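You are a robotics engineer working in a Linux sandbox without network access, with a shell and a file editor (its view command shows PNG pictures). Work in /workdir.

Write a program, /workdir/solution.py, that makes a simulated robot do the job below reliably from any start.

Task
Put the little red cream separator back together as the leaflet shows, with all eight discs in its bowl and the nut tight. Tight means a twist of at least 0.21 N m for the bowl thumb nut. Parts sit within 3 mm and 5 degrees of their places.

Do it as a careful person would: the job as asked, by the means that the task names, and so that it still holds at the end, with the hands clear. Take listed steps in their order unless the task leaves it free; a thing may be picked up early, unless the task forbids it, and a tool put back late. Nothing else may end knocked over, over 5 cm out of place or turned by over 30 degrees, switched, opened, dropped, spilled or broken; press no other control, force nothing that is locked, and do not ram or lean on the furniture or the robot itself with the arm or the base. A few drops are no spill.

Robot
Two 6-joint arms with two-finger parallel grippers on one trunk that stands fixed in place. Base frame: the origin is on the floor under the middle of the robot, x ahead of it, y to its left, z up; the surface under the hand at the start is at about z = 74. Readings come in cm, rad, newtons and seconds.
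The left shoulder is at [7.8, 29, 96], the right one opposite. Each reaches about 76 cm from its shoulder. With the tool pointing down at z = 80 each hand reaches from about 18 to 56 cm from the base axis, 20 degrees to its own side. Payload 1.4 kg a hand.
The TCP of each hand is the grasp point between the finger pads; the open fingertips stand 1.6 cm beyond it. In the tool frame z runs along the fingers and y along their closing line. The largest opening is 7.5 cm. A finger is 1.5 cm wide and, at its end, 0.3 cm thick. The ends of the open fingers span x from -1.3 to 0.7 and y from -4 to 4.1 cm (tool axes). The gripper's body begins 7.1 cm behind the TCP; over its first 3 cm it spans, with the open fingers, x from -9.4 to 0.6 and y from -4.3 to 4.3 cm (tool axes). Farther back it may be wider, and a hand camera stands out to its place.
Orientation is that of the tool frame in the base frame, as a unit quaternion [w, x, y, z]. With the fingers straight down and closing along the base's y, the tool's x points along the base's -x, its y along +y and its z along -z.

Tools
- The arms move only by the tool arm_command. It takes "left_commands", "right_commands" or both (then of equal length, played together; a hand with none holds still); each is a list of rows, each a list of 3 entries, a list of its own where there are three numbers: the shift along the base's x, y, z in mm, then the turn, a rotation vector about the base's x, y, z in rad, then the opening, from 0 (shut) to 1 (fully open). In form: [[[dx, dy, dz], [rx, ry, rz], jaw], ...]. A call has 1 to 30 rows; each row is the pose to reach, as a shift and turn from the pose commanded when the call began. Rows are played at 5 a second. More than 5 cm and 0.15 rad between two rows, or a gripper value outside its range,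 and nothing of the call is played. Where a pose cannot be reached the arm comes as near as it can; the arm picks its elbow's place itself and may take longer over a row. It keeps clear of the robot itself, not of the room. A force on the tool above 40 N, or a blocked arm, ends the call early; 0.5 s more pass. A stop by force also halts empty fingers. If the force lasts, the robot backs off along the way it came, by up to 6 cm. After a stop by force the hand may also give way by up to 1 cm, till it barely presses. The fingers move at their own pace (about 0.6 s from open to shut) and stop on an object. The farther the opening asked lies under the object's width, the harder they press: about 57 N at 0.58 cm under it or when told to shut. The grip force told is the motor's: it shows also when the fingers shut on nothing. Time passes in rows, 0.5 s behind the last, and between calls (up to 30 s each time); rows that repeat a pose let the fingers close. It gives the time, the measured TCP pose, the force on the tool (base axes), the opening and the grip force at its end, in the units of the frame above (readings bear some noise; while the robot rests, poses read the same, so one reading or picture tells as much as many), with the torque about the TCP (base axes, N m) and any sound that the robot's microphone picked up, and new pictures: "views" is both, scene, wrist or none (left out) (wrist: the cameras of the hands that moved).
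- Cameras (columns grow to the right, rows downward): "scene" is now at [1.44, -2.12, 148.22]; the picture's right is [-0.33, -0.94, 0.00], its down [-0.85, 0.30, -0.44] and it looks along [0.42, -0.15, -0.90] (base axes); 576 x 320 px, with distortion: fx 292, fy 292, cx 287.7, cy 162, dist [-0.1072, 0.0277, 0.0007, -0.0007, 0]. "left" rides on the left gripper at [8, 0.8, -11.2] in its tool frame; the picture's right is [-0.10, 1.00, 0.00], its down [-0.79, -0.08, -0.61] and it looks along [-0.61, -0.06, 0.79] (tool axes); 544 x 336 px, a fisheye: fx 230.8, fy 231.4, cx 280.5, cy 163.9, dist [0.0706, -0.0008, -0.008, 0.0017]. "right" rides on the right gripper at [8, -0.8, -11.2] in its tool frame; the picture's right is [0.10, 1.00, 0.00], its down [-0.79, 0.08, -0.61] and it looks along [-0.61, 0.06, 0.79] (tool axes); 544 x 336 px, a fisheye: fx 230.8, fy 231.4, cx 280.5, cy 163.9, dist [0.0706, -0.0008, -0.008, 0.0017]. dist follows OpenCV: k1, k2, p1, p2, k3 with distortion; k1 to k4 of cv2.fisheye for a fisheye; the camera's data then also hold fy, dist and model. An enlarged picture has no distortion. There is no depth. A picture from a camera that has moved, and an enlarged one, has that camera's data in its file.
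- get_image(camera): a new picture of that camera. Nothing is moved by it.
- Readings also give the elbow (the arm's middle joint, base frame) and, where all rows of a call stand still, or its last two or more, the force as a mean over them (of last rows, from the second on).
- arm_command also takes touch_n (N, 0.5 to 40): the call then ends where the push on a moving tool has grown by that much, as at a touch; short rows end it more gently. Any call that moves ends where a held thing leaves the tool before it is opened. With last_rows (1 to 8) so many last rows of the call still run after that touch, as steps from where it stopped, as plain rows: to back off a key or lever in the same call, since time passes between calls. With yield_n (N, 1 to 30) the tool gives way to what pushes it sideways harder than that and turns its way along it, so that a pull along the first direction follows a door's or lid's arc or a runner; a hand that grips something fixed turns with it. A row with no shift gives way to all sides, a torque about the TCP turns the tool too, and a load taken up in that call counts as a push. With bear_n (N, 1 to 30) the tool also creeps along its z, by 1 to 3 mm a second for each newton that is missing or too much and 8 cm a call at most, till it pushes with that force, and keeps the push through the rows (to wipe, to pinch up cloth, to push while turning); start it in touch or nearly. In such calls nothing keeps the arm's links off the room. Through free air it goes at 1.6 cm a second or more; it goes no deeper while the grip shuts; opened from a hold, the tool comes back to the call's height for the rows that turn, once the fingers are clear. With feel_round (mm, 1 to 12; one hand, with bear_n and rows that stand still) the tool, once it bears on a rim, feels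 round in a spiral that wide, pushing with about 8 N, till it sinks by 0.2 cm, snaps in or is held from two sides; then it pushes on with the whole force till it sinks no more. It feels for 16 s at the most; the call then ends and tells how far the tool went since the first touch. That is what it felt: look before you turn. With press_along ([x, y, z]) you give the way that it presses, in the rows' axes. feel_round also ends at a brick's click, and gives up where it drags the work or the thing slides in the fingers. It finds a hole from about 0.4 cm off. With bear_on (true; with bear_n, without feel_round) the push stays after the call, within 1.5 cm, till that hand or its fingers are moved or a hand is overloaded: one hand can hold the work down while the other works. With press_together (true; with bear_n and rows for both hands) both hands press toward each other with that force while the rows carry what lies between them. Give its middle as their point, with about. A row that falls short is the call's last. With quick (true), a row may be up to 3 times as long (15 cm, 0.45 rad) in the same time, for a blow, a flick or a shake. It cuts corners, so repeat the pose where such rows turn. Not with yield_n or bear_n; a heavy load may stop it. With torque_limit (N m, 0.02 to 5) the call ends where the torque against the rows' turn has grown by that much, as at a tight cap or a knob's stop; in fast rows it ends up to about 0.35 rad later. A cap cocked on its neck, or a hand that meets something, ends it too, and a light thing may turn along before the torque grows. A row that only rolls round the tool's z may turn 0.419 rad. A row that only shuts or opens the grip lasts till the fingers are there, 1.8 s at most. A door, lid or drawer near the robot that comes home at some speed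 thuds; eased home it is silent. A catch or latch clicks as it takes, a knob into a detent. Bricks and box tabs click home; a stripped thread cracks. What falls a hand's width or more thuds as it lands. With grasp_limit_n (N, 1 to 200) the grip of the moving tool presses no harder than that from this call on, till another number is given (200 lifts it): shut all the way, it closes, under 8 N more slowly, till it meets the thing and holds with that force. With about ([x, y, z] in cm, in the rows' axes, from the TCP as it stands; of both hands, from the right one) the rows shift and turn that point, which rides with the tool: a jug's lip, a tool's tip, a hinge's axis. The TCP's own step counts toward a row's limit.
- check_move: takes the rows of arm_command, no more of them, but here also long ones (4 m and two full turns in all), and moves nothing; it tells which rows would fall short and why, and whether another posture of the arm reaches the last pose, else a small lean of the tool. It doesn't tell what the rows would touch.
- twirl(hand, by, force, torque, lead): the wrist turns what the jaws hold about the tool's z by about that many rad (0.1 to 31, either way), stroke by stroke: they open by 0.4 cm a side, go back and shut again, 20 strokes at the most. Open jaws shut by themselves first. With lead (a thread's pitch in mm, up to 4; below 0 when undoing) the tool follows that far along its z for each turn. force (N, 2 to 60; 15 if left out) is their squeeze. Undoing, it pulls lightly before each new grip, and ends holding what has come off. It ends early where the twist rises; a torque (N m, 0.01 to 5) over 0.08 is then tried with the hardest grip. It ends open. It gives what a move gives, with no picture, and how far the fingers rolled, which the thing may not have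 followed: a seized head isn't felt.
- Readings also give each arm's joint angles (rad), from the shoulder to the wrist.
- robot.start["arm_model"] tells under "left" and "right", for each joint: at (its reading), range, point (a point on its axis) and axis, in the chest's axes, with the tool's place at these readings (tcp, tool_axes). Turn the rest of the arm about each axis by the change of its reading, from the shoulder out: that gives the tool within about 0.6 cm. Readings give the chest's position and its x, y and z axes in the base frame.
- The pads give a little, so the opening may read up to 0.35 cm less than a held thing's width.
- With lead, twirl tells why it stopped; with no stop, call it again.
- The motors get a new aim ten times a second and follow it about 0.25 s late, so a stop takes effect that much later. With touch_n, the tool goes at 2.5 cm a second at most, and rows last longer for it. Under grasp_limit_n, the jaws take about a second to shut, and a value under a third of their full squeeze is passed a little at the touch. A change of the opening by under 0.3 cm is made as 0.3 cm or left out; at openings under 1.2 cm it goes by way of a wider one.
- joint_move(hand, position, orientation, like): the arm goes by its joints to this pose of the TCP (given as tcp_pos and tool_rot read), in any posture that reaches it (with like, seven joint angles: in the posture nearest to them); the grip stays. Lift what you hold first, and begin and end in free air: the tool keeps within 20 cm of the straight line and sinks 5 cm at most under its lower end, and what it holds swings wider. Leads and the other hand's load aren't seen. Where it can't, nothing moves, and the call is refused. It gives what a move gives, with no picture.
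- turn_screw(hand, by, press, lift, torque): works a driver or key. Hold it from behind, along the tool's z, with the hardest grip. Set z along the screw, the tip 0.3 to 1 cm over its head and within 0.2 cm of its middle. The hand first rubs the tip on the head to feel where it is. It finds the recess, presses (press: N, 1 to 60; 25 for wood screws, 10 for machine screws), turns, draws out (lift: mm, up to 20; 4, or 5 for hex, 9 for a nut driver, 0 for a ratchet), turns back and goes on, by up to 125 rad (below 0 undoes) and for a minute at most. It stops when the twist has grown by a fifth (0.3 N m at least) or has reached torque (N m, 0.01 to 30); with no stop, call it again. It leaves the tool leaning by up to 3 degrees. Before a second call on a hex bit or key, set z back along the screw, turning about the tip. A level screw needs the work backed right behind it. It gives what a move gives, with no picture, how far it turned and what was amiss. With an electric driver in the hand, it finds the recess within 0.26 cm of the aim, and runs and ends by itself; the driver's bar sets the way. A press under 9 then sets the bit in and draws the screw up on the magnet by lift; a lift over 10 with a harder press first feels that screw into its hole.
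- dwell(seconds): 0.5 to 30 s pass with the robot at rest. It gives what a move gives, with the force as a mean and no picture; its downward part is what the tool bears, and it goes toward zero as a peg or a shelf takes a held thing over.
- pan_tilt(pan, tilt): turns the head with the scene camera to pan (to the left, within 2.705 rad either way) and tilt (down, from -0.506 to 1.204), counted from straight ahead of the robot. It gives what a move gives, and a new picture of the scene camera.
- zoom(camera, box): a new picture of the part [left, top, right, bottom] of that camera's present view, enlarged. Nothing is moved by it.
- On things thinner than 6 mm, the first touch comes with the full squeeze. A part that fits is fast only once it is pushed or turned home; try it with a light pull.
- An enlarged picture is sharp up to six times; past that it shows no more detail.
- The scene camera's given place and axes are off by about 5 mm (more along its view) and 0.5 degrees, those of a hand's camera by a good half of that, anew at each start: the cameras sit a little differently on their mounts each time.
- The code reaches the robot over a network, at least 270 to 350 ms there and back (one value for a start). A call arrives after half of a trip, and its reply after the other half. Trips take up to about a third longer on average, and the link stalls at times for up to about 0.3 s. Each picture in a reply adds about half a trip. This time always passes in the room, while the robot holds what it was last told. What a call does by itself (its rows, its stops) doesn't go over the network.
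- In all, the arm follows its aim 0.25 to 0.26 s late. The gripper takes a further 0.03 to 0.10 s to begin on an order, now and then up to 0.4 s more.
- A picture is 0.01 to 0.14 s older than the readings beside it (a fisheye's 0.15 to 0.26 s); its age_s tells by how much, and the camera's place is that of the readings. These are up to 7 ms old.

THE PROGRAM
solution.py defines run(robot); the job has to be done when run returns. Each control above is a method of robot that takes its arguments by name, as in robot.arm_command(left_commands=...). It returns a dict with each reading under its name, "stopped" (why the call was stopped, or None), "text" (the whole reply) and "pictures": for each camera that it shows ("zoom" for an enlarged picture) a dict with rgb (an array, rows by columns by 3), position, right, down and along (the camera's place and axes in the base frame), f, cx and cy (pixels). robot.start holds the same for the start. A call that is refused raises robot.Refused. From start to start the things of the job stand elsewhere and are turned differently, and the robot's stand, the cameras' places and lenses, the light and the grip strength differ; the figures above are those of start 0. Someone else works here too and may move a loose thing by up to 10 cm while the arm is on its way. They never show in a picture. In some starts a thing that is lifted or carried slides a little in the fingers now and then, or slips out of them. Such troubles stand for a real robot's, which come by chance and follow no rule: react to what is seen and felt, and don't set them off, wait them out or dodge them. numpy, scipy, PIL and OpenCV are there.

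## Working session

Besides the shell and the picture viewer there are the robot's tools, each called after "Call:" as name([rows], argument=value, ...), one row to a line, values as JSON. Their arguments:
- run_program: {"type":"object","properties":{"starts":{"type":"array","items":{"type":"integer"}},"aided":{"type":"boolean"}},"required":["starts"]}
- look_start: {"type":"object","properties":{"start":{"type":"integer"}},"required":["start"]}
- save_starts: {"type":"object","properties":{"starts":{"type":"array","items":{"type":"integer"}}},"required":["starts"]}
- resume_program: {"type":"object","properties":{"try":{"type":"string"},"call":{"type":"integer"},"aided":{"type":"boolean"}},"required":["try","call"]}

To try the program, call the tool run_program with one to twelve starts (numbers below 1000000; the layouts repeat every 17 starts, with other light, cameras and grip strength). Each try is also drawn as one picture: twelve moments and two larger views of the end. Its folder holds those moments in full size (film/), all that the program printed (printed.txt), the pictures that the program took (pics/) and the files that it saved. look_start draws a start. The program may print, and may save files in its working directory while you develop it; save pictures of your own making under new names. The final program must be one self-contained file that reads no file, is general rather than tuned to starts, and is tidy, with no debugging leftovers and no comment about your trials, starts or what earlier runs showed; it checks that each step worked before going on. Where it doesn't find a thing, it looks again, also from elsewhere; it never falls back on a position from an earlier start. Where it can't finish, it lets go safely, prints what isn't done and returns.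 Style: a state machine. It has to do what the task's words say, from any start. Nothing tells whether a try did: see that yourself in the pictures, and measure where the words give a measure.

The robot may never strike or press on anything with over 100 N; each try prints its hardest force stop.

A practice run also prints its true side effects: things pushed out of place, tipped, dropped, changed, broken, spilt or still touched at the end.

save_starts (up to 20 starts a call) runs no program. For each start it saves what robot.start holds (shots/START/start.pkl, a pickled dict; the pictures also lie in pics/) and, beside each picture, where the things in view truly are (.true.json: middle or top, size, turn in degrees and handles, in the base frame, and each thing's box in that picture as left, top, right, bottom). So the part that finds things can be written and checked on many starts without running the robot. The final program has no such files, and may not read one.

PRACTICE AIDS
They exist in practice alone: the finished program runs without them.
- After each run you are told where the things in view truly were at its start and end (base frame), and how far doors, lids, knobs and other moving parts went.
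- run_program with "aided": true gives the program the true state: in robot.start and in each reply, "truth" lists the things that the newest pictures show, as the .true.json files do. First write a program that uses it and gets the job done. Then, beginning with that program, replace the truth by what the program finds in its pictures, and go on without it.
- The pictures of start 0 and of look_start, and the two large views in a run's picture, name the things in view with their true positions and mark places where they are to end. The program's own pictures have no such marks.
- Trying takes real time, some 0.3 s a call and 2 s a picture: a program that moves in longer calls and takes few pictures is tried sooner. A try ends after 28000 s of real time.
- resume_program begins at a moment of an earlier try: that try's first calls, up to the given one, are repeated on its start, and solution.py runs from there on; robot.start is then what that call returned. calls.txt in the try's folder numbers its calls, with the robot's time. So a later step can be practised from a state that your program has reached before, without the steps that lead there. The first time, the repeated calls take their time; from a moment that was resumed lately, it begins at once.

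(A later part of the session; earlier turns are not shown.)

```bash
cd /workdir; cat dev/src/b_vision.py dev/src/c_parts.py
```

```text
# ---------------------------------------------------------------- pictures

def camera_pose(data):
    return pose(data["position"], orthonormal([data["right"], data["down"], data["along"]]))


class Picture:
    """An image with its camera; T holds the camera's right, down and viewing axes."""

    def __init__(self, data):
        self.T = camera_pose(data)
        self.focal = np.array([data["f"], data.get("fy", data["f"])])
        self.centre = np.array([data["cx"], data["cy"]])
        self.lens, self.k = data.get("model"), data.get("dist")
        self.rgb = np.asarray(data["rgb"])[..., :3]
        self.size = np.array(self.rgb.shape[1::-1])
        self.tone = cv2.GaussianBlur(16 * np.sqrt(self.rgb.astype(np.float32) + 8), (0, 0), 0.8)
        self.grain = 3 + 3 * float(np.median(np.linalg.norm(self.tone[::4, 1::4] - self.tone[::4, :-1:4], axis=-1)))
        self.maps = {}

    @property
    def eye(self):
        return self.T[:3, 3]

    def project(self, points):
        local = (np.asarray(points) - self.eye) @ self.T[:3, :3]
        k = self.k
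        if self.lens == "fisheye":
            r = np.linalg.norm(local[..., :2], axis=-1, keepdims=True) + 1e-9
            t = np.arctan2(r, local[..., 2:])
            plane = local[..., :2] / r * t * (1 + k[0] * t ** 2 + k[1] * t ** 4 + k[2] * t ** 6 + k[3] * t ** 8)
        else:
            plane = local[..., :2] / np.maximum(local[..., 2:], 1e-3)
            if self.lens is not None:
                r2 = np.minimum((plane ** 2).sum(-1, keepdims=True), 3)
                skew = np.array([k[3], k[2]])
                plane = plane * (1 + k[0] * r2 + k[1] * r2 ** 2 + 2 * (plane @ skew)[..., None]) + r2 * skew
        return plane * self.focal + self.centre

    def shows(self, pixels, margin=3):
        return ((pixels > margin) & (pixels < self.size - 1 - margin)).all(-1)

    def sample(self, pixels, image=None):
        flat = pixels.reshape(-1, 2).astype(np.float32)
        grid = np.resize(flat, (len(flat) // 1024 + 1, 1024, 2))
        values = cv2.remap(self.tone if image is None else image, grid, None, cv2.INTER_LINEAR,
                           borderMode=cv2.BORDER_REPLICATE)
        return values.reshape(-1, 3)[:len(flat)].reshape(*pixels.shape[:-1], 3)

    def coloured(self, pixels, colour):
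        """Tells which pixels have the colour."""
        if colour not in self.maps:
            smooth = cv2.blur(self.rgb, (2, 2)).astype(np.float32)
            self.maps[colour] = np.pad(COLOURS[colour](*smooth.transpose(2, 0, 1)), 1)
        at = np.clip(pixels + 1.5, 0, self.size + 1).astype(int)
        return self.maps[colour][at[..., 1], at[..., 0]]

    def trace(self, points, tangents):
        """Pixels of outline points and the outline's normals there."""
        pixels = self.project(points)
        return pixels, unit(self.project(points + 0.01 * tangents) - pixels)[:, ::-1] * [-1, 1]

    def edges(self, pixels, normals, reach):
        """Offset along each normal to the likeliest edge within reach, and its strength (0 to 1)."""
        offsets = np.arange(-reach - 1, reach + 1.01, 0.5)
        line = pixels[:, None] + offsets[:, None] * normals[:, None]
        aside = 1.5 * normals[:, None, ::-1] * [1, -1]
        left, middle, right = self.sample(np.stack([line - aside, line, line + aside]))
        mean = (left + middle + right) / 3
        across = np.linalg.norm(mean[:, 2:] - mean[:, :-2], axis=-1)
        along = np.linalg.norm(right - left, axis=-1)[:, 2:-2] / 3
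        before, here, after = across[:, :-2], across[:, 1:-1], across[:, 2:]
        sharp = np.maximum(here - 1.5 * along, 0) * (here >= before) * (here > after)
        strength = sharp ** 2 / (sharp ** 2 + self.grain ** 2)
        best = np.arange(len(pixels)), (strength * np.exp(-(offsets[2:-2] / reach) ** 2)).argmax(1)
        bend = np.minimum(before[best] - 2 * here[best] + after[best], -1e-6)
        fine = np.clip(0.25 * (before[best] - after[best]) / bend, -0.5, 0.5)
        return offsets[2:-2][best[1]] + fine, strength[best] * self.shows(pixels)

    def evidence(self, pixels, normals, blur):
        """How much more than its surroundings the picture has of edges with these normals."""
        if blur not in self.maps:
            gx, gy = [cv2.Sobel(self.tone, cv2.CV_32F, *order) / 8 for order in ((1, 0), (0, 1))]
            xx, yy, xy = [(a * b).sum(2) for a, b in ((gx, gx), (gy, gy), (gx, gy))]
            energy = xx + yy + 1e-6
            strength, cos2, sin2 = energy / (energy + self.grain ** 2), (xx - yy) / energy, 2 * xy / energy
            layers = []
            for angle in np.arange(8) * np.pi / 4:
                fit = np.square(np.square(0.5 + 0.5 * (cos2 * float(np.cos(angle)) + sin2 * float(np.sin(angle)))))
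                layer = cv2.GaussianBlur(strength * fit, (0, 0), blur)
                layers.append(layer - cv2.blur(layer, (int(10 * blur) | 1,) * 2))
            self.maps[blur] = np.pad(np.stack(layers), ((0, 0), (1, 1), (1, 1)))
        direction = np.round(np.arctan2(normals[..., 1], normals[..., 0]) * 8 / np.pi).astype(int) % 8
        at = np.clip(pixels + 1.5, 0, self.size + 1).astype(int)
        return self.maps[blur][direction, at[..., 1], at[..., 0]]


# ---------------------------------------------------------------- fitting outlines

@dataclass
class Fit:
    twist: np.ndarray     # lays the bodies on what the picture shows
    info: np.ndarray      # information that the picture gives about the twist
    support: float        # share of the visible outline that lies on edges
    count: int            # visible outline points


def visible_outline(picture, bodies, screens, margin=3):
    points, tangents = [np.zeros((0, 3))], [np.zeros((0, 3))]
    for body in bodies:
        p, t = body.outline(picture.eye)
        seen = picture.shows(picture.project(p), margin) & ((p - picture.eye) @ picture.T[:3, 2] > 1)
        p, t = p[seen], t[seen]
        for other in itertools.chain(bodies, screens):
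            if other is not body and len(p):
                seen = ~other.hides(p + 0.03 * unit(picture.eye - p), picture.eye)
                p, t = p[seen], t[seen]
        points.append(p)
        tangents.append(t)
    return np.concatenate(points), np.concatenate(tangents)


def displaced(bodies, move):
    return [Body(body.pieces, move @ body.T) for body in bodies]


def pixel_rates(picture, points, pivot):
    """Derivative of the pixels by a twist about the pivot: points by 2 by 6."""
    here = picture.project(points)
    shift = np.stack([picture.project(points + 1e-3 * axis) - here for axis in np.eye(3)], -1) * 1e3
    return np.concatenate([shift, np.cross((points - pivot)[:, None], shift)], -1)


def snap(picture, outline, pivot, prior, twist, reaches):
    """Draws an outline, given at twist zero, onto the edges.  prior: information about the twist."""
    points, tangents = outline
    noise = 1.0 + len(points) / 100
    info = np.zeros((6, 6))
    for reach in reaches:
        move = motion(twist, pivot)
        moved = apply(move, points)
        pixels, normals = picture.trace(moved, tangents @ move[:3, :3].T)
        offset, strength = picture.edges(pixels, normals, reach)
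        rates = np.einsum("ni,nij->nj", normals, pixel_rates(picture, moved, pivot + twist[:3]))
        step, scale = np.zeros(6), max(0.8, reach / 2.5)
        for _ in range(4):
            weighted = rates.T * (strength / (1 + ((offset - rates @ step) / scale) ** 2) ** 2 / noise)
            info = weighted @ rates
            step = np.linalg.solve(info + prior, weighted @ offset - prior @ twist)
        twist = twist + step
    agreement = strength * np.exp(-0.5 * ((offset - rates @ step) / 0.9) ** 2)
    return twist, info, float(agreement.mean())


def guesses(picture, outline, pivot, covariance, count):
    """Twists within the covariance at which the outline falls on many edges, best first."""
    thin = max(1, len(outline[0]) // 300)
    points, tangents = outline[0][::thin], outline[1][::thin]
    rates = pixel_rates(picture, points, pivot)
    root = np.linalg.cholesky(covariance)
    values, vectors = np.linalg.eigh(np.einsum("nia,nib->ab", rates @ root, rates @ root) / len(points))
    blur = 2.0 if values[-1] < 20 ** 2 else 3.0
    ranges = [np.arange(-n, n + 1) * 1.4 * blur / sigma for sigma in np.sqrt(values[-4:] + 1e-9)
              for n in [min(int(2.7 * sigma / (1.4 * blur)), 30)]]
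    grid = np.stack(np.meshgrid(*ranges), -1).reshape(-1, 4)
    grid = grid[np.argsort((grid ** 2).sum(1))[:30000]]
    grid = grid[(grid ** 2).sum(1) < 3.2 ** 2]
    twists = grid @ (root @ vectors[:, -4:]).T
    pixels, normals = picture.trace(points, tangents)
    scores = np.concatenate([picture.evidence(pixels + np.einsum("nij,kj->kni", rates, chunk), normals, blur).mean(1)
                             for chunk in np.array_split(twists, len(twists) // 2000 + 1)])
    scores = scores * (1 - 0.015 * (grid ** 2).sum(1))
    chosen = []
    while len(chosen) < count and scores.max() > -np.inf:
        best = scores.argmax()
        chosen.append(twists[best])
        scores[(grid - grid[best]) ** 2 @ values[-4:] < (2.5 * blur) ** 2] = -np.inf
    return chosen


def match(picture, bodies, screens, pivot, covariance, tries=3):
    """Fits the bodies as one rigid group to the picture.  The screens hide them and stay put."""
    prior = np.linalg.inv(covariance)
    outline = visible_outline(picture, bodies, screens)
    if len(outline[0]) < 20:
        return Fit(np.zeros(6), np.zeros((6, 6)), 0.0, 0)
    coarse = [part[::max(1, len(part) // 400)] for part in outline]
    starts = guesses(picture, outline, pivot, covariance, tries) if tries else [np.zeros(6)]
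    results = [snap(picture, coarse, pivot, prior, start, (7, 5, 4, 3, 2)) for start in starts]
    twist = max(results, key=lambda r: r[2] - 0.002 * r[0] @ prior @ r[0])[0]
    move = motion(twist, pivot)
    points, tangents = visible_outline(picture, displaced(bodies, move), screens)
    if len(points) < 20:
        return Fit(np.zeros(6), np.zeros((6, 6)), 0.0, 0)
    outline = apply(inverse(move), points), tangents @ move[:3, :3]
    twist, info, support = snap(picture, outline, pivot, prior, twist, (3, 2, 2))
    return Fit(twist, info, support, len(points))



def search(picture, kind, guess, reach, count):
    """Likely poses of a part, best first: the guess, shifted level by up to reach (x, y)."""
    centre = guess[:3, 3]
    distance = np.linalg.norm(centre - picture.eye)
    tile = distance / 7
    cells = int(np.ceil(picture.focal[0] / 7 / 3.5))
    steps = (np.arange(cells) + 0.5) * tile / cells - tile / 2
    offsets = np.stack(np.meshgrid(steps, steps, 0), -1).reshape(-1, 3)
    places, scores = [np.zeros((0, 3))], [np.zeros(0)]
    for x, y in itertools.product(*[np.arange(-r + tile / 2, r + tile / 2, tile) for r in reach]):
        body = Body(solid(kind.shape), pose((x, y, 0)) @ guess)
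        if not picture.shows(picture.project(body.middle), -picture.focal[0] / 14):
            continue
        surface = body.surface(picture.eye)
        surface = surface[::max(1, len(surface) // 24)]
        share = picture.coloured(picture.project(surface + offsets[:, None]), kind.colour).mean(1)
        likely = share > 0.4
        if likely.any():
            points, tangents = body.outline(picture.eye)
            thin = max(1, len(points) // 100)
            pixels, normals = picture.trace(points[::thin], tangents[::thin])
            shifts = picture.project(body.middle + offsets[likely]) - picture.project(body.middle)
            places.append(body.position + offsets[likely])
            scores.append(picture.evidence(pixels + shifts[:, None], normals, 2.0).mean(1) * share[likely])
    places, scores = np.concatenate(places), np.concatenate(scores)
    best = []
    while len(best) < count and len(scores) and scores.max() > 0.02:
        place = places[scores.argmax()]
        best.append(pose(place, guess[:3, :3]))
        scores[np.linalg.norm(places - place, axis=1) < 0.7 * kind.shape.radius] = 0
    return best


# ---------------------------------------------------------------- what is known, and how well

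class Belief:
    """One Kalman filter over the errors of all its members: arms, scene camera and parts.

    A measured quantity is given as rates: for each member, its derivative by that member's error.
    """

    def __init__(self):
        self.slots, self.covariance = {}, np.zeros((0, 0))

    def matrix(self, rates):
        matrix = np.zeros((len(next(iter(rates.values()))), len(self.covariance)))
        for member, block in rates.items():
            matrix[:, self.slots[member]] = block
        return matrix

    def uncertainty(self, rates):
        matrix = self.matrix(rates)
        return matrix @ self.covariance @ matrix.T

    def renew(self, member, noise, rates=None):
        """From now on the member's error is this quantity plus noise."""
        if member not in self.slots:
            self.slots[member] = slice(len(self.covariance), len(self.covariance) + len(noise))
            self.covariance = np.pad(self.covariance, (0, len(noise)))
        slot = self.slots[member]
        change = np.eye(len(self.covariance))
        change[slot] = self.matrix(rates) if rates else 0
        self.covariance = change @ self.covariance @ change.T
        self.covariance[slot, slot] += noise

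    def loosen(self, member, noise):
        self.covariance[self.slots[member], self.slots[member]] += noise

    def update(self, rates, prior, fit):
        """Takes in a fit that was made with this prior: the quantity's uncertainty plus the fit's own noise."""
        gain = self.covariance @ self.matrix(rates).T @ np.linalg.inv(prior)
        self.covariance -= gain @ (prior - np.linalg.inv(np.linalg.inv(prior) + fit.info)) @ gain.T
        self.covariance = (self.covariance + self.covariance.T) / 2
        step = gain @ fit.twist
        for member, slot in self.slots.items():
            member.correct(step[slot])

# ---------------------------------------------------------------- the parts

TABLE, MAT = 74.0, 74.9


def rod(radius, top, bottom=0.0):
    return Lathe([(0, bottom), (radius, bottom), (radius, top), (0, top)])


def stand_pieces():
    """The stand with its label, which is on the +x side."""
    body = Lathe([(0, 0), (6.78, 0), (6.78, 1.2), (5.6, 2), (5.2, 6), (5.2, 9), (4.6, 9), (4.6, 6), (1.1, 6),
                  (1.1, 6.4), (0.48, 6.4), (0.48, 7.55), (0.3, 7.8), (0, 7.8)], smooth=(3, 4, 7))
    arc = np.linspace(-32.2, 32.2, 13) * DEG
    lower, upper = Lathe.revolve((5.58, 2.81), arc), Lathe.revolve((5.34, 5.22), -arc)
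    return solid(body) + solid(Wire([*lower, *upper, lower[0]], 0.25))


def spout_pieces(height):
    """A spout with its tube along +x."""
    body = Lathe([(4.2, 0), (4.5, 0), (4.5, 0.7), (5.2, 0.7), (5.2, height - 0.05), (4.6, height), (4.6, 1.0),
                  (4.3, 1.0), (3.6, height - 1.2), (3.4, height - 1.2)], smooth=(1, 2, 6, 7))
    tube = Lathe([(0, 0), (0.94, 0), (0.8, 6.1), (0, 6.1)], smooth=(1,))
    return solid(body) + [(tube, pose((5.15, 0, 1.92), turn([0, 96.5 * DEG, 0])))]


def cone_pieces(top):
    return solid(Lathe([(0.75, 0.97), (2.3, 0), (2.42, 0), (2.42, 0.22), (1.1, 1.2)]
                       + [(1.1, top)] * (top > 1.2) + [(0.75, top)], smooth=(0, 1)))


PEG = solid(Lathe([(0, 0), (1.5, 0), (1.5, 1.2), (0.62, 1.2), (0.62, 2.7), (0.3, 3.0), (0, 3.0)]))
BARS = [(rod(0.38, 6.95), pose((3.47, side * 1.77, 0.62), turn([0, -90 * DEG, 0]))) for side in (-1, 1)]
SOCKET = solid(rod(1.4, 3.5))

COLOURS = {
    "red": lambda r, g, b: r > 1.7 * np.maximum(g, b),
    "blue": lambda r, g, b: b > 1.35 * r,
    "yellow": lambda r, g, b: (g > 1.55 * b) & (r < 1.6 * g),
    "white": lambda r, g, b: (g > 110) & (r < 1.3 * b) & (b < 1.15 * r),
    "steel": lambda r, g, b: (r < 1.4 * b) & (b < 1.3 * r) & (g > 30),
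    "black": lambda r, g, b: np.maximum(r, g) < 75,
}


@dataclass(eq=False)
class Kind:
    name: str
    pieces: list
    colour: str
    rest: float = 0.0       # height over the mat at which its holder bears it
    holder: list = None
    count: int = 1

    @property
    def shape(self):
        return self.pieces[0][0]


STAND = Kind("stand", stand_pieces(), "red")
BASE = Kind("bowl base", solid(Lathe(
    [(0, 0), (1.4, 0), (1.4, 1.8), (3.1, 1.8), (3.1, 2.4), (2.53, 2.4), (2.4, 2.8), (1.1, 2.8), (1.1, 3.7),
     (0.7, 3.7), (0.7, 9.58), (0.55, 9.77), (0, 9.77)])), "steel")
RING = Kind("bowl ring", solid(Lathe([(2.56, 0), (2.94, 0), (2.93, 0.35), (2.57, 0.35)])), "black", 1.0, BARS)
DISC = Kind("cone disc", cone_pieces(1.2), "steel", 1.2, PEG, 8)
DIVIDER = Kind("dividing disc", cone_pieces(2.2), "white", 1.2, PEG)
HOOD = Kind("bowl hood", solid(Lathe(
    [(0.73, 5.2), (2.65, 3.8), (2.65, 0), (2.95, 0), (2.95, 4), (1.6, 5.2), (1.6, 6), (0.73, 6)],
    smooth=(0, 1))), "steel")
NUT = Kind("thumb nut", solid(Lathe([(0.72, 0), (1.54, 0), (1.54, 1.1), (1.45, 1.2), (0.72, 1.2)], smooth=(3,))), "yellow")
SKIM_SPOUT = Kind("skim milk spout", spout_pieces(5.2), "blue")
CREAM_SPOUT = Kind("cream spout", spout_pieces(4.2), "yellow")
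CHAMBER = Kind("float chamber", solid(Lathe(
    [(0, 0), (4.5, 0), (4.5, 0.7), (5.2, 0.7), (5.2, 4.24), (4.57, 4.3), (4.57, 0.9), (3.2, 0.9), (3.2, 2.31),
     (2.97, 2.45), (2.95, 0.9), (0, 0.9)], smooth=(1, 2, 6, 7))), "white")
FLOAT = Kind("float", solid(Lathe(
    [(0, 0), (2.55, 0), (2.76, 0.12), (2.76, 0.87), (2.61, 1.05), (0.69, 1.02), (0.69, 2.1), (0.61, 2.28), (0, 2.28)],
    smooth=(1, 3, 6))), "red")
TANK = Kind("tank", solid(Lathe(
    [(0, 0), (4.5, 0), (4.5, 0.7), (5.22, 0.7), (7.0, 3.6), (7.16, 8.55), (6.69, 8.55), (6.6, 3.8), (4.96, 0.9),
     (1.1, 0.9), (1.1, 3.3), (0.8, 3.3), (0.55, 2.8), (0.55, 0.9), (0, 0.9)], smooth=(1, 2, 4, 7, 9, 12, 13))), "steel")
PLUG = Kind("plug", solid(Lathe(
    [(0, 0), (0.49, 0), (0.49, 8.05), (1.07, 8.05), (1.07, 9.4), (0.87, 9.6), (0, 9.6)], smooth=(5,))),
    "black", 0.5, SOCKET)
KINDS = [STAND, SKIM_SPOUT, CREAM_SPOUT, TANK, CHAMBER, BASE, DIVIDER, DISC, HOOD, RING, FLOAT, PLUG, NUT]


# ---------------------------------------------------------------- the leaflet

@dataclass
class Grip:
    height: float           # of the contact on the part
    depth: float            # of the fingertips under the contact
    width: float            # of what the fingers close on
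    opening: float          # while they come and go
    force: float
    wall: float = 0.0       # radius of the wall that is pinched; 0 for a grip across the middle
    tilt: float = 12.0      # how far the tool best leans (degrees)


GRIPS = {
    BASE: Grip(7.4, 1.3, 1.4, 3.6, 40),
    RING: Grip(0.17, 0.5, 5.9, 6.9, 18),
    DISC: Grip(0.11, 0.7, 4.84, 6.2, 15),
    DIVIDER: Grip(0.11, 0.7, 4.84, 6.2, 15),
    HOOD: Grip(2.9, 1.3, 5.9, 7.5, 25),
    NUT: Grip(0.75, 0.5, 3.0, 4.3, 25, tilt=0),
    SKIM_SPOUT: Grip(4.2, 0.5, 0.6, 1.45, 40, wall=4.9),
    CREAM_SPOUT: Grip(3.2, 0.5, 0.6, 1.45, 40, wall=4.9),
    CHAMBER: Grip(3.2, 0.5, 0.6, 1.8, 40, wall=4.9),
    FLOAT: Grip(1.8, 0.5, 1.36, 2.8, 15, tilt=20),
    TANK: Grip(7.4, 1.3, 0.47, 2.4, 55, wall=6.92, tilt=35),
    PLUG: Grip(8.75, 1.0, 2.14, 3.8, 30, tilt=35),
}


@dataclass
class Step:
    kind: Kind
    on: Kind                # the part that guides it
    height: float           # of its seat over that part's foot
    mouth: float            # height over the seat at which it lands if it is out of line
    floor: float = None     # where the fingertips reach under the part: how low they may come over the seat
    bearing: float = None   # direction of a spout's tube, from the stand's front
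    play: float = 0.25      # how far it may seem to be over or under its seat
    lean: float = 4.0       # and how many degrees it may seem to lean there


STEPS = [
    Step(BASE, STAND, 6.4, 1.4),
    Step(RING, BASE, 2.4, 0.7, floor=0.1, play=0.14, lean=2.0),
    *[Step(DISC, BASE, 2.9 + 0.388 * k, 6.2 - 0.388 * k, floor=0.3) for k in range(8)],
    Step(DIVIDER, BASE, 6.0, 3.1, floor=0.3),
    Step(HOOD, BASE, 2.8, 3.4),
    Step(NUT, BASE, 9.7, 0.3, play=0.3),
    Step(SKIM_SPOUT, STAND, 8.3, 0.7, bearing=-60 * DEG),
    Step(CREAM_SPOUT, SKIM_SPOUT, 4.5, 0.7, bearing=60 * DEG),
    Step(CHAMBER, CREAM_SPOUT, 3.5, 0.7),
    Step(FLOAT, CHAMBER, 1.3, 1.1),
    Step(TANK, CHAMBER, 3.6, 0.7),
    Step(PLUG, TANK, 0.9, 2.4),
]
THREAD = 0.9        # how far the nut runs down from the top of the thread
TIGHT = 0.33        # N m; well over what is asked, as the joints' friction blurs the reading


# ---------------------------------------------------------------- the gripper, in the tool frame

# The fingers' y counts outward from the pad.
FINGERTIP = np.array([(0.59, 1.18, -2.32), (0.55, 0.75, -1.19), (0.58, 0.27, 1.38), (0.52, 0.2, 1.58), (0.48, 0, 1.51),
                      (-0.51, 0, 1.46), (-1.49, 0, 0.46), (-2.38, 0, -0.58)])
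FINGER_ROOT = np.array([(0.8, 0, -5.7), (0.8, 2.6, -5.7), (-9.3, 0, -5.7), (-9.3, 2.0, -5.7)])
PALM = np.array(list(itertools.product((-9.4, 0.8), (-6, 6), (-5.7, -17))))


def pad_contact(depth, tilt):
    """The middle of the level line across the pads that lies this far over their lowest corner."""
    corner, *far_edge = FINGERTIP[4:] + [0, 0, 0.04]
    up, forward = -np.array([np.sin(tilt), 0, np.cos(tilt)]), np.array([-np.cos(tilt), 0, np.sin(tilt)])
    edge = np.array([corner, *far_edge]) - corner
    return corner + depth * up + forward * (np.interp(depth, edge @ up, edge @ forward) - depth * np.tan(tilt)) / 2


def both_fingers(points, opening):
    return [(points + [0, opening / 2, 0]) * [1, side, 1] for side in (-1, 1)]


def gripper_body(tool, opening, palm=True):
    corners = both_fingers(np.vstack([FINGERTIP, FINGER_ROOT]), opening) + [PALM] * palm
    return Body([(Block(points, 0.08), np.eye(4)) for points in corners], tool)


def finger_points(opening):
    """Points along the edges of the fingers."""
    tips = [(0.5, 0, 1.55), (0.5, 0.3, 1.55), (-0.5, 0, 1.5), (-0.5, 0.3, 1.5)]
    shares = np.array([0, 0.12, 0.25, 0.4, 0.55, 0.7, 0.85, 1])[:, None, None]
    return np.concatenate(both_fingers((tips + shares * (FINGER_ROOT - tips)).reshape(-1, 3), opening))


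def hand_balls(camera):
    """Centres and radii of balls that fill the gripper's body and its camera."""
    palm = [(x, y, -7.8, 1.5) for x in np.linspace(-8.2, -0.4, 4) for y in np.linspace(-4.8, 4.8, 5)]
    motor = [(-4.4, 0, z, 3.4) for z in (-11, -14, -17)]
    housing = camera[:3, 3] - 1.3 * camera[:3, 2]
    strut = [(*point, 0.8) for point in np.linspace((0, 0, -13), housing, 4)[:-1]]
    return np.array(palm + motor + strut + [(*housing, 2.0)])
```

```bash
cd /workdir; cat dev/src/d_arm.py
```

```text
# ---------------------------------------------------------------- the arms

JOINTS = [0, 1, 3, 4, 5, 6]
LEAST_BEND = 0.17       # of the elbow
FULL_OPENING = 7.5
GREATEST_LEAD = np.array([1.5, 1.5, 3.0, 0.06, 0.06, 0.06])
FAST, BRISK, SLOW = 4.0, 1.5, 0.5       # cm per row


class Slipped(Exception):
    """What the hand held has left it."""


class Blocked(Exception):
    """An arm has not got to where it was sent."""


def tool_axes(heading, tilt):
    """Fingers down and closing level; they lean forward by tilt toward the heading."""
    angles = np.stack(np.broadcast_arrays(heading, -np.asarray(tilt)), -1)
    return Rotation.from_euler("ZY", angles).as_matrix() * [-1, 1, -1]


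def in_short_steps(poses):
    """All but the first of the poses, with more between those that are too far apart for one row."""
    steps = []
    for a, b in zip(poses, poses[1:]):
        twist = twist_to(a, b)
        count = 1 + int(max(np.linalg.norm(twist[:3]) / 4.8, np.linalg.norm(twist[3:]) / 0.145))
        steps += [motion(twist * (k + 1) / count, a[:3, 3]) @ a for k in range(count)]
    return steps


class Kinematics:
    """A turret, three parallel pitch joints, a side joint and a roll joint."""

    def __init__(self, model, chest):
        self.rest = np.array(model["at"])[JOINTS]
        self.limits = np.array(model["range"])[JOINTS]
        self.points = np.array(model["point"])[JOINTS] + chest
        self.axes = unit(np.array(model["axis"])[JOINTS])
        self.tool = pose(np.array(model["tcp"]) + chest, orthonormal(model["tool_axes"]))
        turret, shoulder, elbow, pitch, side, roll = self.points
        wrist = roll + self.axes[5] * ((side - roll) @ self.axes[5])
        self.wrist = apply(inverse(self.tool), wrist)
        self.links = np.linalg.norm([elbow - shoulder, pitch - elbow, wrist - pitch], axis=1)
        self.offset = np.linalg.norm((shoulder - turret)[:2])
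        self.zero, natural = self.angles(self.tool[None])[:2]
        self.signs = np.sign((natural[0] * self.axes).sum(1))

    def angles(self, T):
        """Geometric joint angles of the tool poses, their axes, and how far the elbow is stretched."""
        wrist = T[:, :3, :3] @ self.wrist + T[:, :3, 3]
        fingers = T[:, :3, 2]
        out = unit((wrist - self.points[0]) * [1, 1, 0])
        across = np.cross(UP, out)
        pitch = np.arctan2((fingers * out).sum(1), fingers[:, 2]) % (2 * np.pi)
        link = np.sin(pitch)[:, None] * out + np.cos(pitch)[:, None] * UP
        hinge = np.cross(link, across)
        side = np.arcsin(np.clip((fingers * across).sum(1), -1, 1))
        roll = np.arctan2(-(T[:, :3, 1] * hinge).sum(1), (T[:, :3, 0] * hinge).sum(1))
        joint = wrist - self.links[2] * link
        r, z = ((joint - self.points[0]) * out).sum(1) - self.offset, joint[:, 2] - self.points[1, 2]
        upper, fore = self.links[:2]
        bend = np.arccos(np.clip((r * r + z * z - upper ** 2 - fore ** 2) / (2 * upper * fore), -1, np.cos(LEAST_BEND)))
        lift = np.arctan2(r, z) - np.arctan2(fore * np.sin(bend), upper + fore * np.cos(bend))
        angles = np.stack([np.arctan2(out[:, 1], out[:, 0]), lift, bend, pitch - lift - bend, side, roll], 1)
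        axes = np.stack([np.broadcast_to(UP, out.shape), across, across, across, hinge, fingers], 1)
        return angles, axes, upper + fore - np.hypot(r, z)

    def solve(self, T):
        """Joint angles for an array of tool poses, and their least margin to a limit (rad)."""
        angles, _, slack = self.angles(T)
        q = self.rest + self.signs * (angles - self.zero)
        q[:, 5] = wrap(q[:, 5])
        margin = np.minimum(q - self.limits[:, 0], self.limits[:, 1] - q).min(1)
        return q, np.minimum(margin, slack / 6 - 0.05)

    def clipped(self, q):
        return np.clip(q, *(self.limits + [0.015, -0.015]).T)

    def within_reach(self, T):
        """The tool poses, drawn back where the arm can't take them."""
        q, margin = self.solve(T)
        return np.where(margin[:, None, None] > 0.015, T, self.forward(self.clipped(q))[0])

    def forward(self, q):
        """Tool poses, joint axes and joint points for an array of joint angles."""
        D = np.tile(np.eye(4), (len(q), 1, 1))
        axes, points = [], []
        for axis, point, angle in zip(self.axes, self.points, (q - self.rest).T):
            axes.append(D[:, :3, :3] @ axis)
            points.append(D[:, :3, :3] @ point + D[:, :3, 3])
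            R = turn(np.outer(angle, axis))
            D = D @ pose(point - R @ point, R)
        return D @ self.tool, np.stack(axes, 1), np.stack(points, 1)


class Calibration:
    """The difference between an arm's readings and its true pose.

    The state holds, six numbers each: joint offsets, sag under weight, gear errors, backlash,
    the error of the arm's mount, and a local error that fades as the arm moves on.
    """
    LOCAL = np.r_[[0.08] * 3, [0.2 * DEG] * 3]

    def __init__(self, kinematics, belief):
        self.kinematics, self.belief = kinematics, belief
        sigma = np.r_[np.array([1.2, 1.5, 1.5, 2, 2, 2.5]) * DEG, np.array([0, 1, 1.2, 1.5, 1, 1]) * DEG,
                      [0.8 * DEG] * 6, [0.07 * DEG] * 6, [0.6] * 3, [1.0 * DEG] * 3, self.LOCAL]
        self.state = np.zeros(36)
        self.state[18:24] = -np.array([0.12, 0.04, 0.04, 0.04, 0, 0]) * DEG
        belief.renew(self, np.diag(sigma ** 2 + 1e-12))

    def correct(self, step):
        self.state += step

    def factors(self, q, direction):
        """What each group of joint errors is multiplied by, and the derivative of the tool's twist by the joints."""
        tool, axes, points = self.kinematics.forward(q)
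        tcp = tool[:, None, :3, 3]
        masses = [(points[:, 1:3].mean(1), 1.2, 2), (points[:, 2:4].mean(1), 1.0, 3),
                  (points[:, 4], 0.5, 4), ((points[:, 5] + tcp[:, 0]) / 2, 1.0, 6)]
        load = sum(mass * (np.cross(UP, centre[:, None] - points) * axes).sum(2) * (np.arange(6) < carriers)
                   for centre, mass, carriers in masses) / 40
        factors = np.stack(np.broadcast_arrays(1.0, load, q - [0, 0.5, 1.5, 0.7, 1.57, 0], direction), 1)
        return factors, np.concatenate([np.cross(axes, tcp - points), axes], 2).transpose(0, 2, 1)

    def true_poses(self, q, direction):
        bent = q + (self.factors(q, direction)[0] * self.state[:24].reshape(4, 6)).sum(1)
        poses = motion(self.state[24:30], self.kinematics.points[0]) @ self.kinematics.forward(bent)[0]
        return motion(self.state[30:], poses[:, :3, 3]) @ poses

    def rates(self, q, direction):
        """Derivative of the tool's twist by the state."""
        (factors,), (jacobian,) = self.factors(q[None], direction)
        lever = self.kinematics.forward(q[None])[0][0, :3, 3] - self.kinematics.points[0]
        return np.hstack([jacobian * factor for factor in factors] + [carried(lever), np.eye(6)])

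    def travel(self, distance):
        keep = np.r_[np.ones(30), np.full(6, np.exp(-distance / 15))]
        self.state *= keep
        self.belief.renew(self, np.diag((1 - keep ** 2) * np.r_[np.zeros(30), self.LOCAL ** 2]), {self: np.diag(keep)})


class Arm:
    """Moves one arm through true poses and keeps track of what it was told and where it is."""

    def __init__(self, robot, side, belief):
        self.robot, self.side = robot, side
        self.kinematics = Kinematics(robot.start["arm_model"][side], np.array(robot.start["chest position"]))
        self.calibration = Calibration(self.kinematics, belief)
        self.turret = self.kinematics.points[0]
        self.direction = np.zeros(6)
        self.q = None
        self.take_readings(robot.start)
        self.commanded, self.lead = self.read.copy(), np.zeros(6)
        self.jaw = 1.0
        self.lens = robot.start["pictures"][side]
        self.mount = self.told_mount = inverse(self.read) @ camera_pose(self.lens)
        self.calibrated = False

    def take_readings(self, reply):
        w, x, y, z = reply[self.side + "_tool_rot"]
        self.take_pose(pose(reply[self.side + "_tcp_pos"], Rotation.from_quat([x, y, z, w]).as_matrix()))
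        self.reply, self.width = reply, reply[self.side + "_width"]

    def take_pose(self, read):
        q = self.kinematics.solve(read[None])[0][0]
        if self.q is not None:
            self.direction = np.clip(self.direction + (q - self.q) / 0.003, -1, 1)
            change = twist_to(self.read, read)
            self.calibration.travel(np.linalg.norm(change[:3]) + 15 * np.linalg.norm(change[3:]))
        self.read, self.q = read, q

    @property
    def tool(self):
        """The true pose of the tool, as far as it is known."""
        return self.calibration.true_poses(self.q[None], self.direction)[0]

    @property
    def camera(self):
        return self.tool @ self.mount

    def balls(self, tools):
        """Centres, for each of the tool poses, and radii of balls that fill the hand and the wrist."""
        balls = hand_balls(self.mount)
        joints = self.kinematics.forward(self.kinematics.solve(tools)[0])[2]
        links = np.stack([joints[:, 4], joints[:, 3], (2 * joints[:, 3] + joints[:, 2]) / 3], 1)
        return np.concatenate([apply_all(tools, balls[:, :3]), links], 1), np.r_[balls[:, 3] + 0.3, [5.0] * 3]

    def camera_rates(self, pivot):
        rates = carried(pivot - self.tool[:3, 3]) @ self.calibration.rates(self.q, self.direction)
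        return {self.calibration: rates}

    def look(self, points):
        """An enlarged picture of the hand camera that holds the points."""
        whole = Picture({**self.lens, "rgb": self.lens["rgb"][:8, :8]})
        whole.T = self.camera
        height, width = self.lens["rgb"].shape[:2]
        pixels = whole.project(points).clip(0, [width, height])
        half = np.clip(np.ptp(pixels, axis=0).max() / 2 + 12, 100, height / 2 - 1)
        middle = np.clip((pixels.min(0) + pixels.max(0)) / 2, half, [width - half, height - half])
        box = np.r_[middle - half, middle + half].tolist()
        return self.still_picture(lambda: self.robot.zoom(camera=self.side, box=box)["pictures"]["zoom"])

    def look_round(self):
        return self.still_picture(lambda: self.robot.get_image(camera=self.side)["pictures"][self.side])

    def still_picture(self, take):
        """Takes a picture, and takes it again while the arm still swings."""
        for _ in range(5):
            data = take()
            drift = twist_to(self.read @ self.told_mount, camera_pose(data))
            if np.linalg.norm(drift[:3]) < 0.15 and np.linalg.norm(drift[3:]) < 0.45 * DEG:
                break
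            self.take_readings(self.robot.dwell(seconds=0.5))
        self.take_pose(camera_pose(data) @ inverse(self.told_mount))
        picture = Picture(data)
        picture.T, picture.source = self.camera, self
        return picture

    def find_fingers(self):
        """Learns where the camera sits on the gripper from the fingertips.  Returns whether they were found."""
        tips = both_fingers(FINGERTIP, self.width)
        picture = self.look(apply(self.tool, np.concatenate(tips)))
        picture.T = self.told_mount
        fingers = Body([(Wire(tip, 0.08), np.eye(4)) for tip in tips], np.eye(4))
        fit = match(picture, [fingers], [], np.zeros(3), spread(0.3, 0.2 * DEG), tries=5)
        if fit.support > 0.55:
            self.mount = inverse(motion(fit.twist, np.zeros(3))) @ self.told_mount
        return fit.support > 0.55

    def joints_for(self, goals, before=None):
        """The joint readings at which the tool truly has these poses, and their margins to the limits."""
        q, margin = self.kinematics.solve(goals)
        for _ in range(3):
            direction = 0.0 if before is None else np.clip(self.direction + (q - before) / 0.003, -1, 1)
            read = self.kinematics.forward(q)[0] @ inverse(self.calibration.true_poses(q, direction)) @ goals
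            q, margin = self.kinematics.solve(read)
        return q, margin

    def leg(self, start, goal, straight):
        """Joint angles along a straight line or along the joints' own arcs."""
        end = self.kinematics.clipped(self.joints_for(goal[None], start)[0][0])
        first, last = self.kinematics.forward(np.array([start, end]))[0]
        twist = twist_to(first, last)
        count = 2 + int(np.linalg.norm(twist[:3]) + 20 * np.abs(end - start).max())
        shares = np.arange(1, count + 1)[:, None] / count
        if not straight:
            return start + shares * (end - start)
        line = np.array([motion(twist * share, first[:3, 3]) @ first for share in shares])
        return self.kinematics.clipped(self.kinematics.solve(line)[0])

    def trajectory(self, legs):
        """Joint angles, one set a row, along legs of (goal, straight, cm per row), with rounded corners."""
        path, pace = [self.q], []
        for goal, straight, speed in legs:
            q = self.leg(path[-1], goal, straight)
            path.extend(q)
            pace.extend([speed] * len(q))
        path = np.array(path)
        poses = self.kinematics.forward(path)[0]
        shifts = np.linalg.norm(np.diff(poses[:, :3, 3], axis=0), axis=1)
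        turns = np.linalg.norm(rotation_vector(poses[1:, :3, :3] @ poses[:-1, :3, :3].transpose(0, 2, 1)), axis=1)
        lengths = np.max([shifts, 30 * turns, 33 * np.abs(np.diff(path[:, :4], axis=0)).max(1)], 0) + 1e-6
        time = np.r_[0, np.cumsum(lengths / pace)]
        count = int(np.ceil(time[-1]))
        window = np.hanning(2 + int(np.clip(1.5 * min(max(pace), lengths.sum()) + 1, 1, 6)))[1:-1]
        moments = np.arange(2 - len(window), count + len(window)) * time[-1] / count
        return np.stack([np.convolve(np.interp(moments, time, column), window / window.sum(), "valid")
                         for column in path.T], 1)

    def play(self, poses, opening=None, **options):
        """Sends commanded poses.  Returns why the arm stopped early, or None."""
        if opening is not None:
            self.jaw = float(np.clip(opening / FULL_OPENING, 0, 1))
        poses = in_short_steps([self.commanded] + poses)
        for first in range(0, len(poses), 30):
            line = [self.commanded] + poses[first:first + 30]
            rows = [[(10 * twist[:3]).tolist(), twist[3:].tolist(), self.jaw]
                    for T in line[1:] for twist in [twist_to(self.commanded, T)]]
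            self.take_readings(self.robot.arm_command(**{self.side + "_commands": rows}, **options))
            stopped = self.reply["stopped"] or ("out of reach" if "out of reach" in self.reply["text"] else None)
            if stopped:
                self.commanded = self.nearest_on(line) if "row's line" in stopped else self.read.copy()
                if "left the tool" in stopped:
                    raise Slipped
                return stopped
            self.commanded = line[-1]
        return None

    def nearest_on(self, poses):
        """The pose along a line of poses that is nearest to the reading."""
        line = [motion(twist_to(a, b) * share, a[:3, 3]) @ a for a, b in zip(poses, poses[1:])
                for share in np.linspace(0, 1, 6)]
        return min(line, key=lambda T: np.linalg.norm(twist_to(T, self.read) * [1, 1, 1, 10, 10, 10]))

    def move(self, legs, opening=None, free=True, **options):
        """Follows the legs.  The commands lead by as much as the tool last trailed them in free air."""
        poses = self.kinematics.forward(self.trajectory(legs))[0]
        stopped = self.play(list(self.kinematics.within_reach(motion(self.lead, poses[:, :3, 3]) @ poses)),
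                            opening, **options)
        if free and not stopped:
            self.take_lead()
        return stopped

    def take_lead(self):
        self.lead = np.clip(twist_to(self.read, self.commanded), -GREATEST_LEAD, GREATEST_LEAD)

    def settle(self, goal, tolerance, tries=3):
        """Corrects the pose by the readings until it is within the tolerance (level, upright).

        Each correction is a hop, so that the joints' friction always acts as it does on the way down.
        """
        free_lead = self.lead
        for remaining in range(tries, -1, -1):
            self.take_lead()
            if np.any(sizes(self.lead - free_lead) > (0.9, 1.4, 3 * DEG)):
                self.lead = free_lead
                raise Blocked
            if not remaining or np.all(sizes(twist_to(self.tool, goal)) < (*tolerance, 1 * DEG)):
                return
            self.move([(raised(goal, 1.7), True, 0.7), (goal, True, 0.7)], free=False)

    def set_opening(self, opening, rows=1, **options):
        return self.play([self.commanded] * rows, opening, **options)

    def parked(self):
        """A pose at the robot's side, out of the scene camera's view of the table."""
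        heading = (40 if self.side == "left" else -78) * DEG
        return pose(self.turret * [1, 1, 0] + [26 * np.cos(heading), 26 * np.sin(heading), 104],
                    tool_axes(heading, 22 * DEG))


class Head:
    """The scene camera."""

    def __init__(self, robot, belief):
        self.robot, self.belief = robot, belief
        self.view = self.camera = None

    def correct(self, step):
        self.camera = motion(step, self.camera[:3, 3]) @ self.camera

    def camera_rates(self, pivot):
        return {self: carried(pivot - self.camera[:3, 3])}

    def aim(self, pan, tilt):
        self.view = Picture(self.robot.pan_tilt(pan=pan, tilt=tilt)["pictures"]["scene"])
        self.view.source, self.camera = self, self.view.T
        self.belief.renew(self, spread([0.5, 0.5, 0.8], 0.5 * DEG, self.camera[:3, :3]))
        return self.view

    def look(self, point, width):
        """An enlarged picture that spans this width at the point.  The head turns if it has to."""
        self.view.T = self.camera
        if not self.view.shows(self.view.project(point), 25):
            way = point - self.camera[:3, 3]
            self.aim(0.7 * np.arctan2(way[1], way[0]), 1.0)
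        span = self.view.focal[0] * width / np.linalg.norm(point - self.camera[:3, 3])
        half = self.view.size * span / self.view.size[0] / 2
        middle = np.clip(self.view.project(point), half, self.view.size - half)
        reply = self.robot.zoom(camera="scene", box=np.r_[middle - half, middle + half].tolist())
        picture = Picture(reply["pictures"]["zoom"])
        picture.T, picture.source = self.camera, self
        return picture
```

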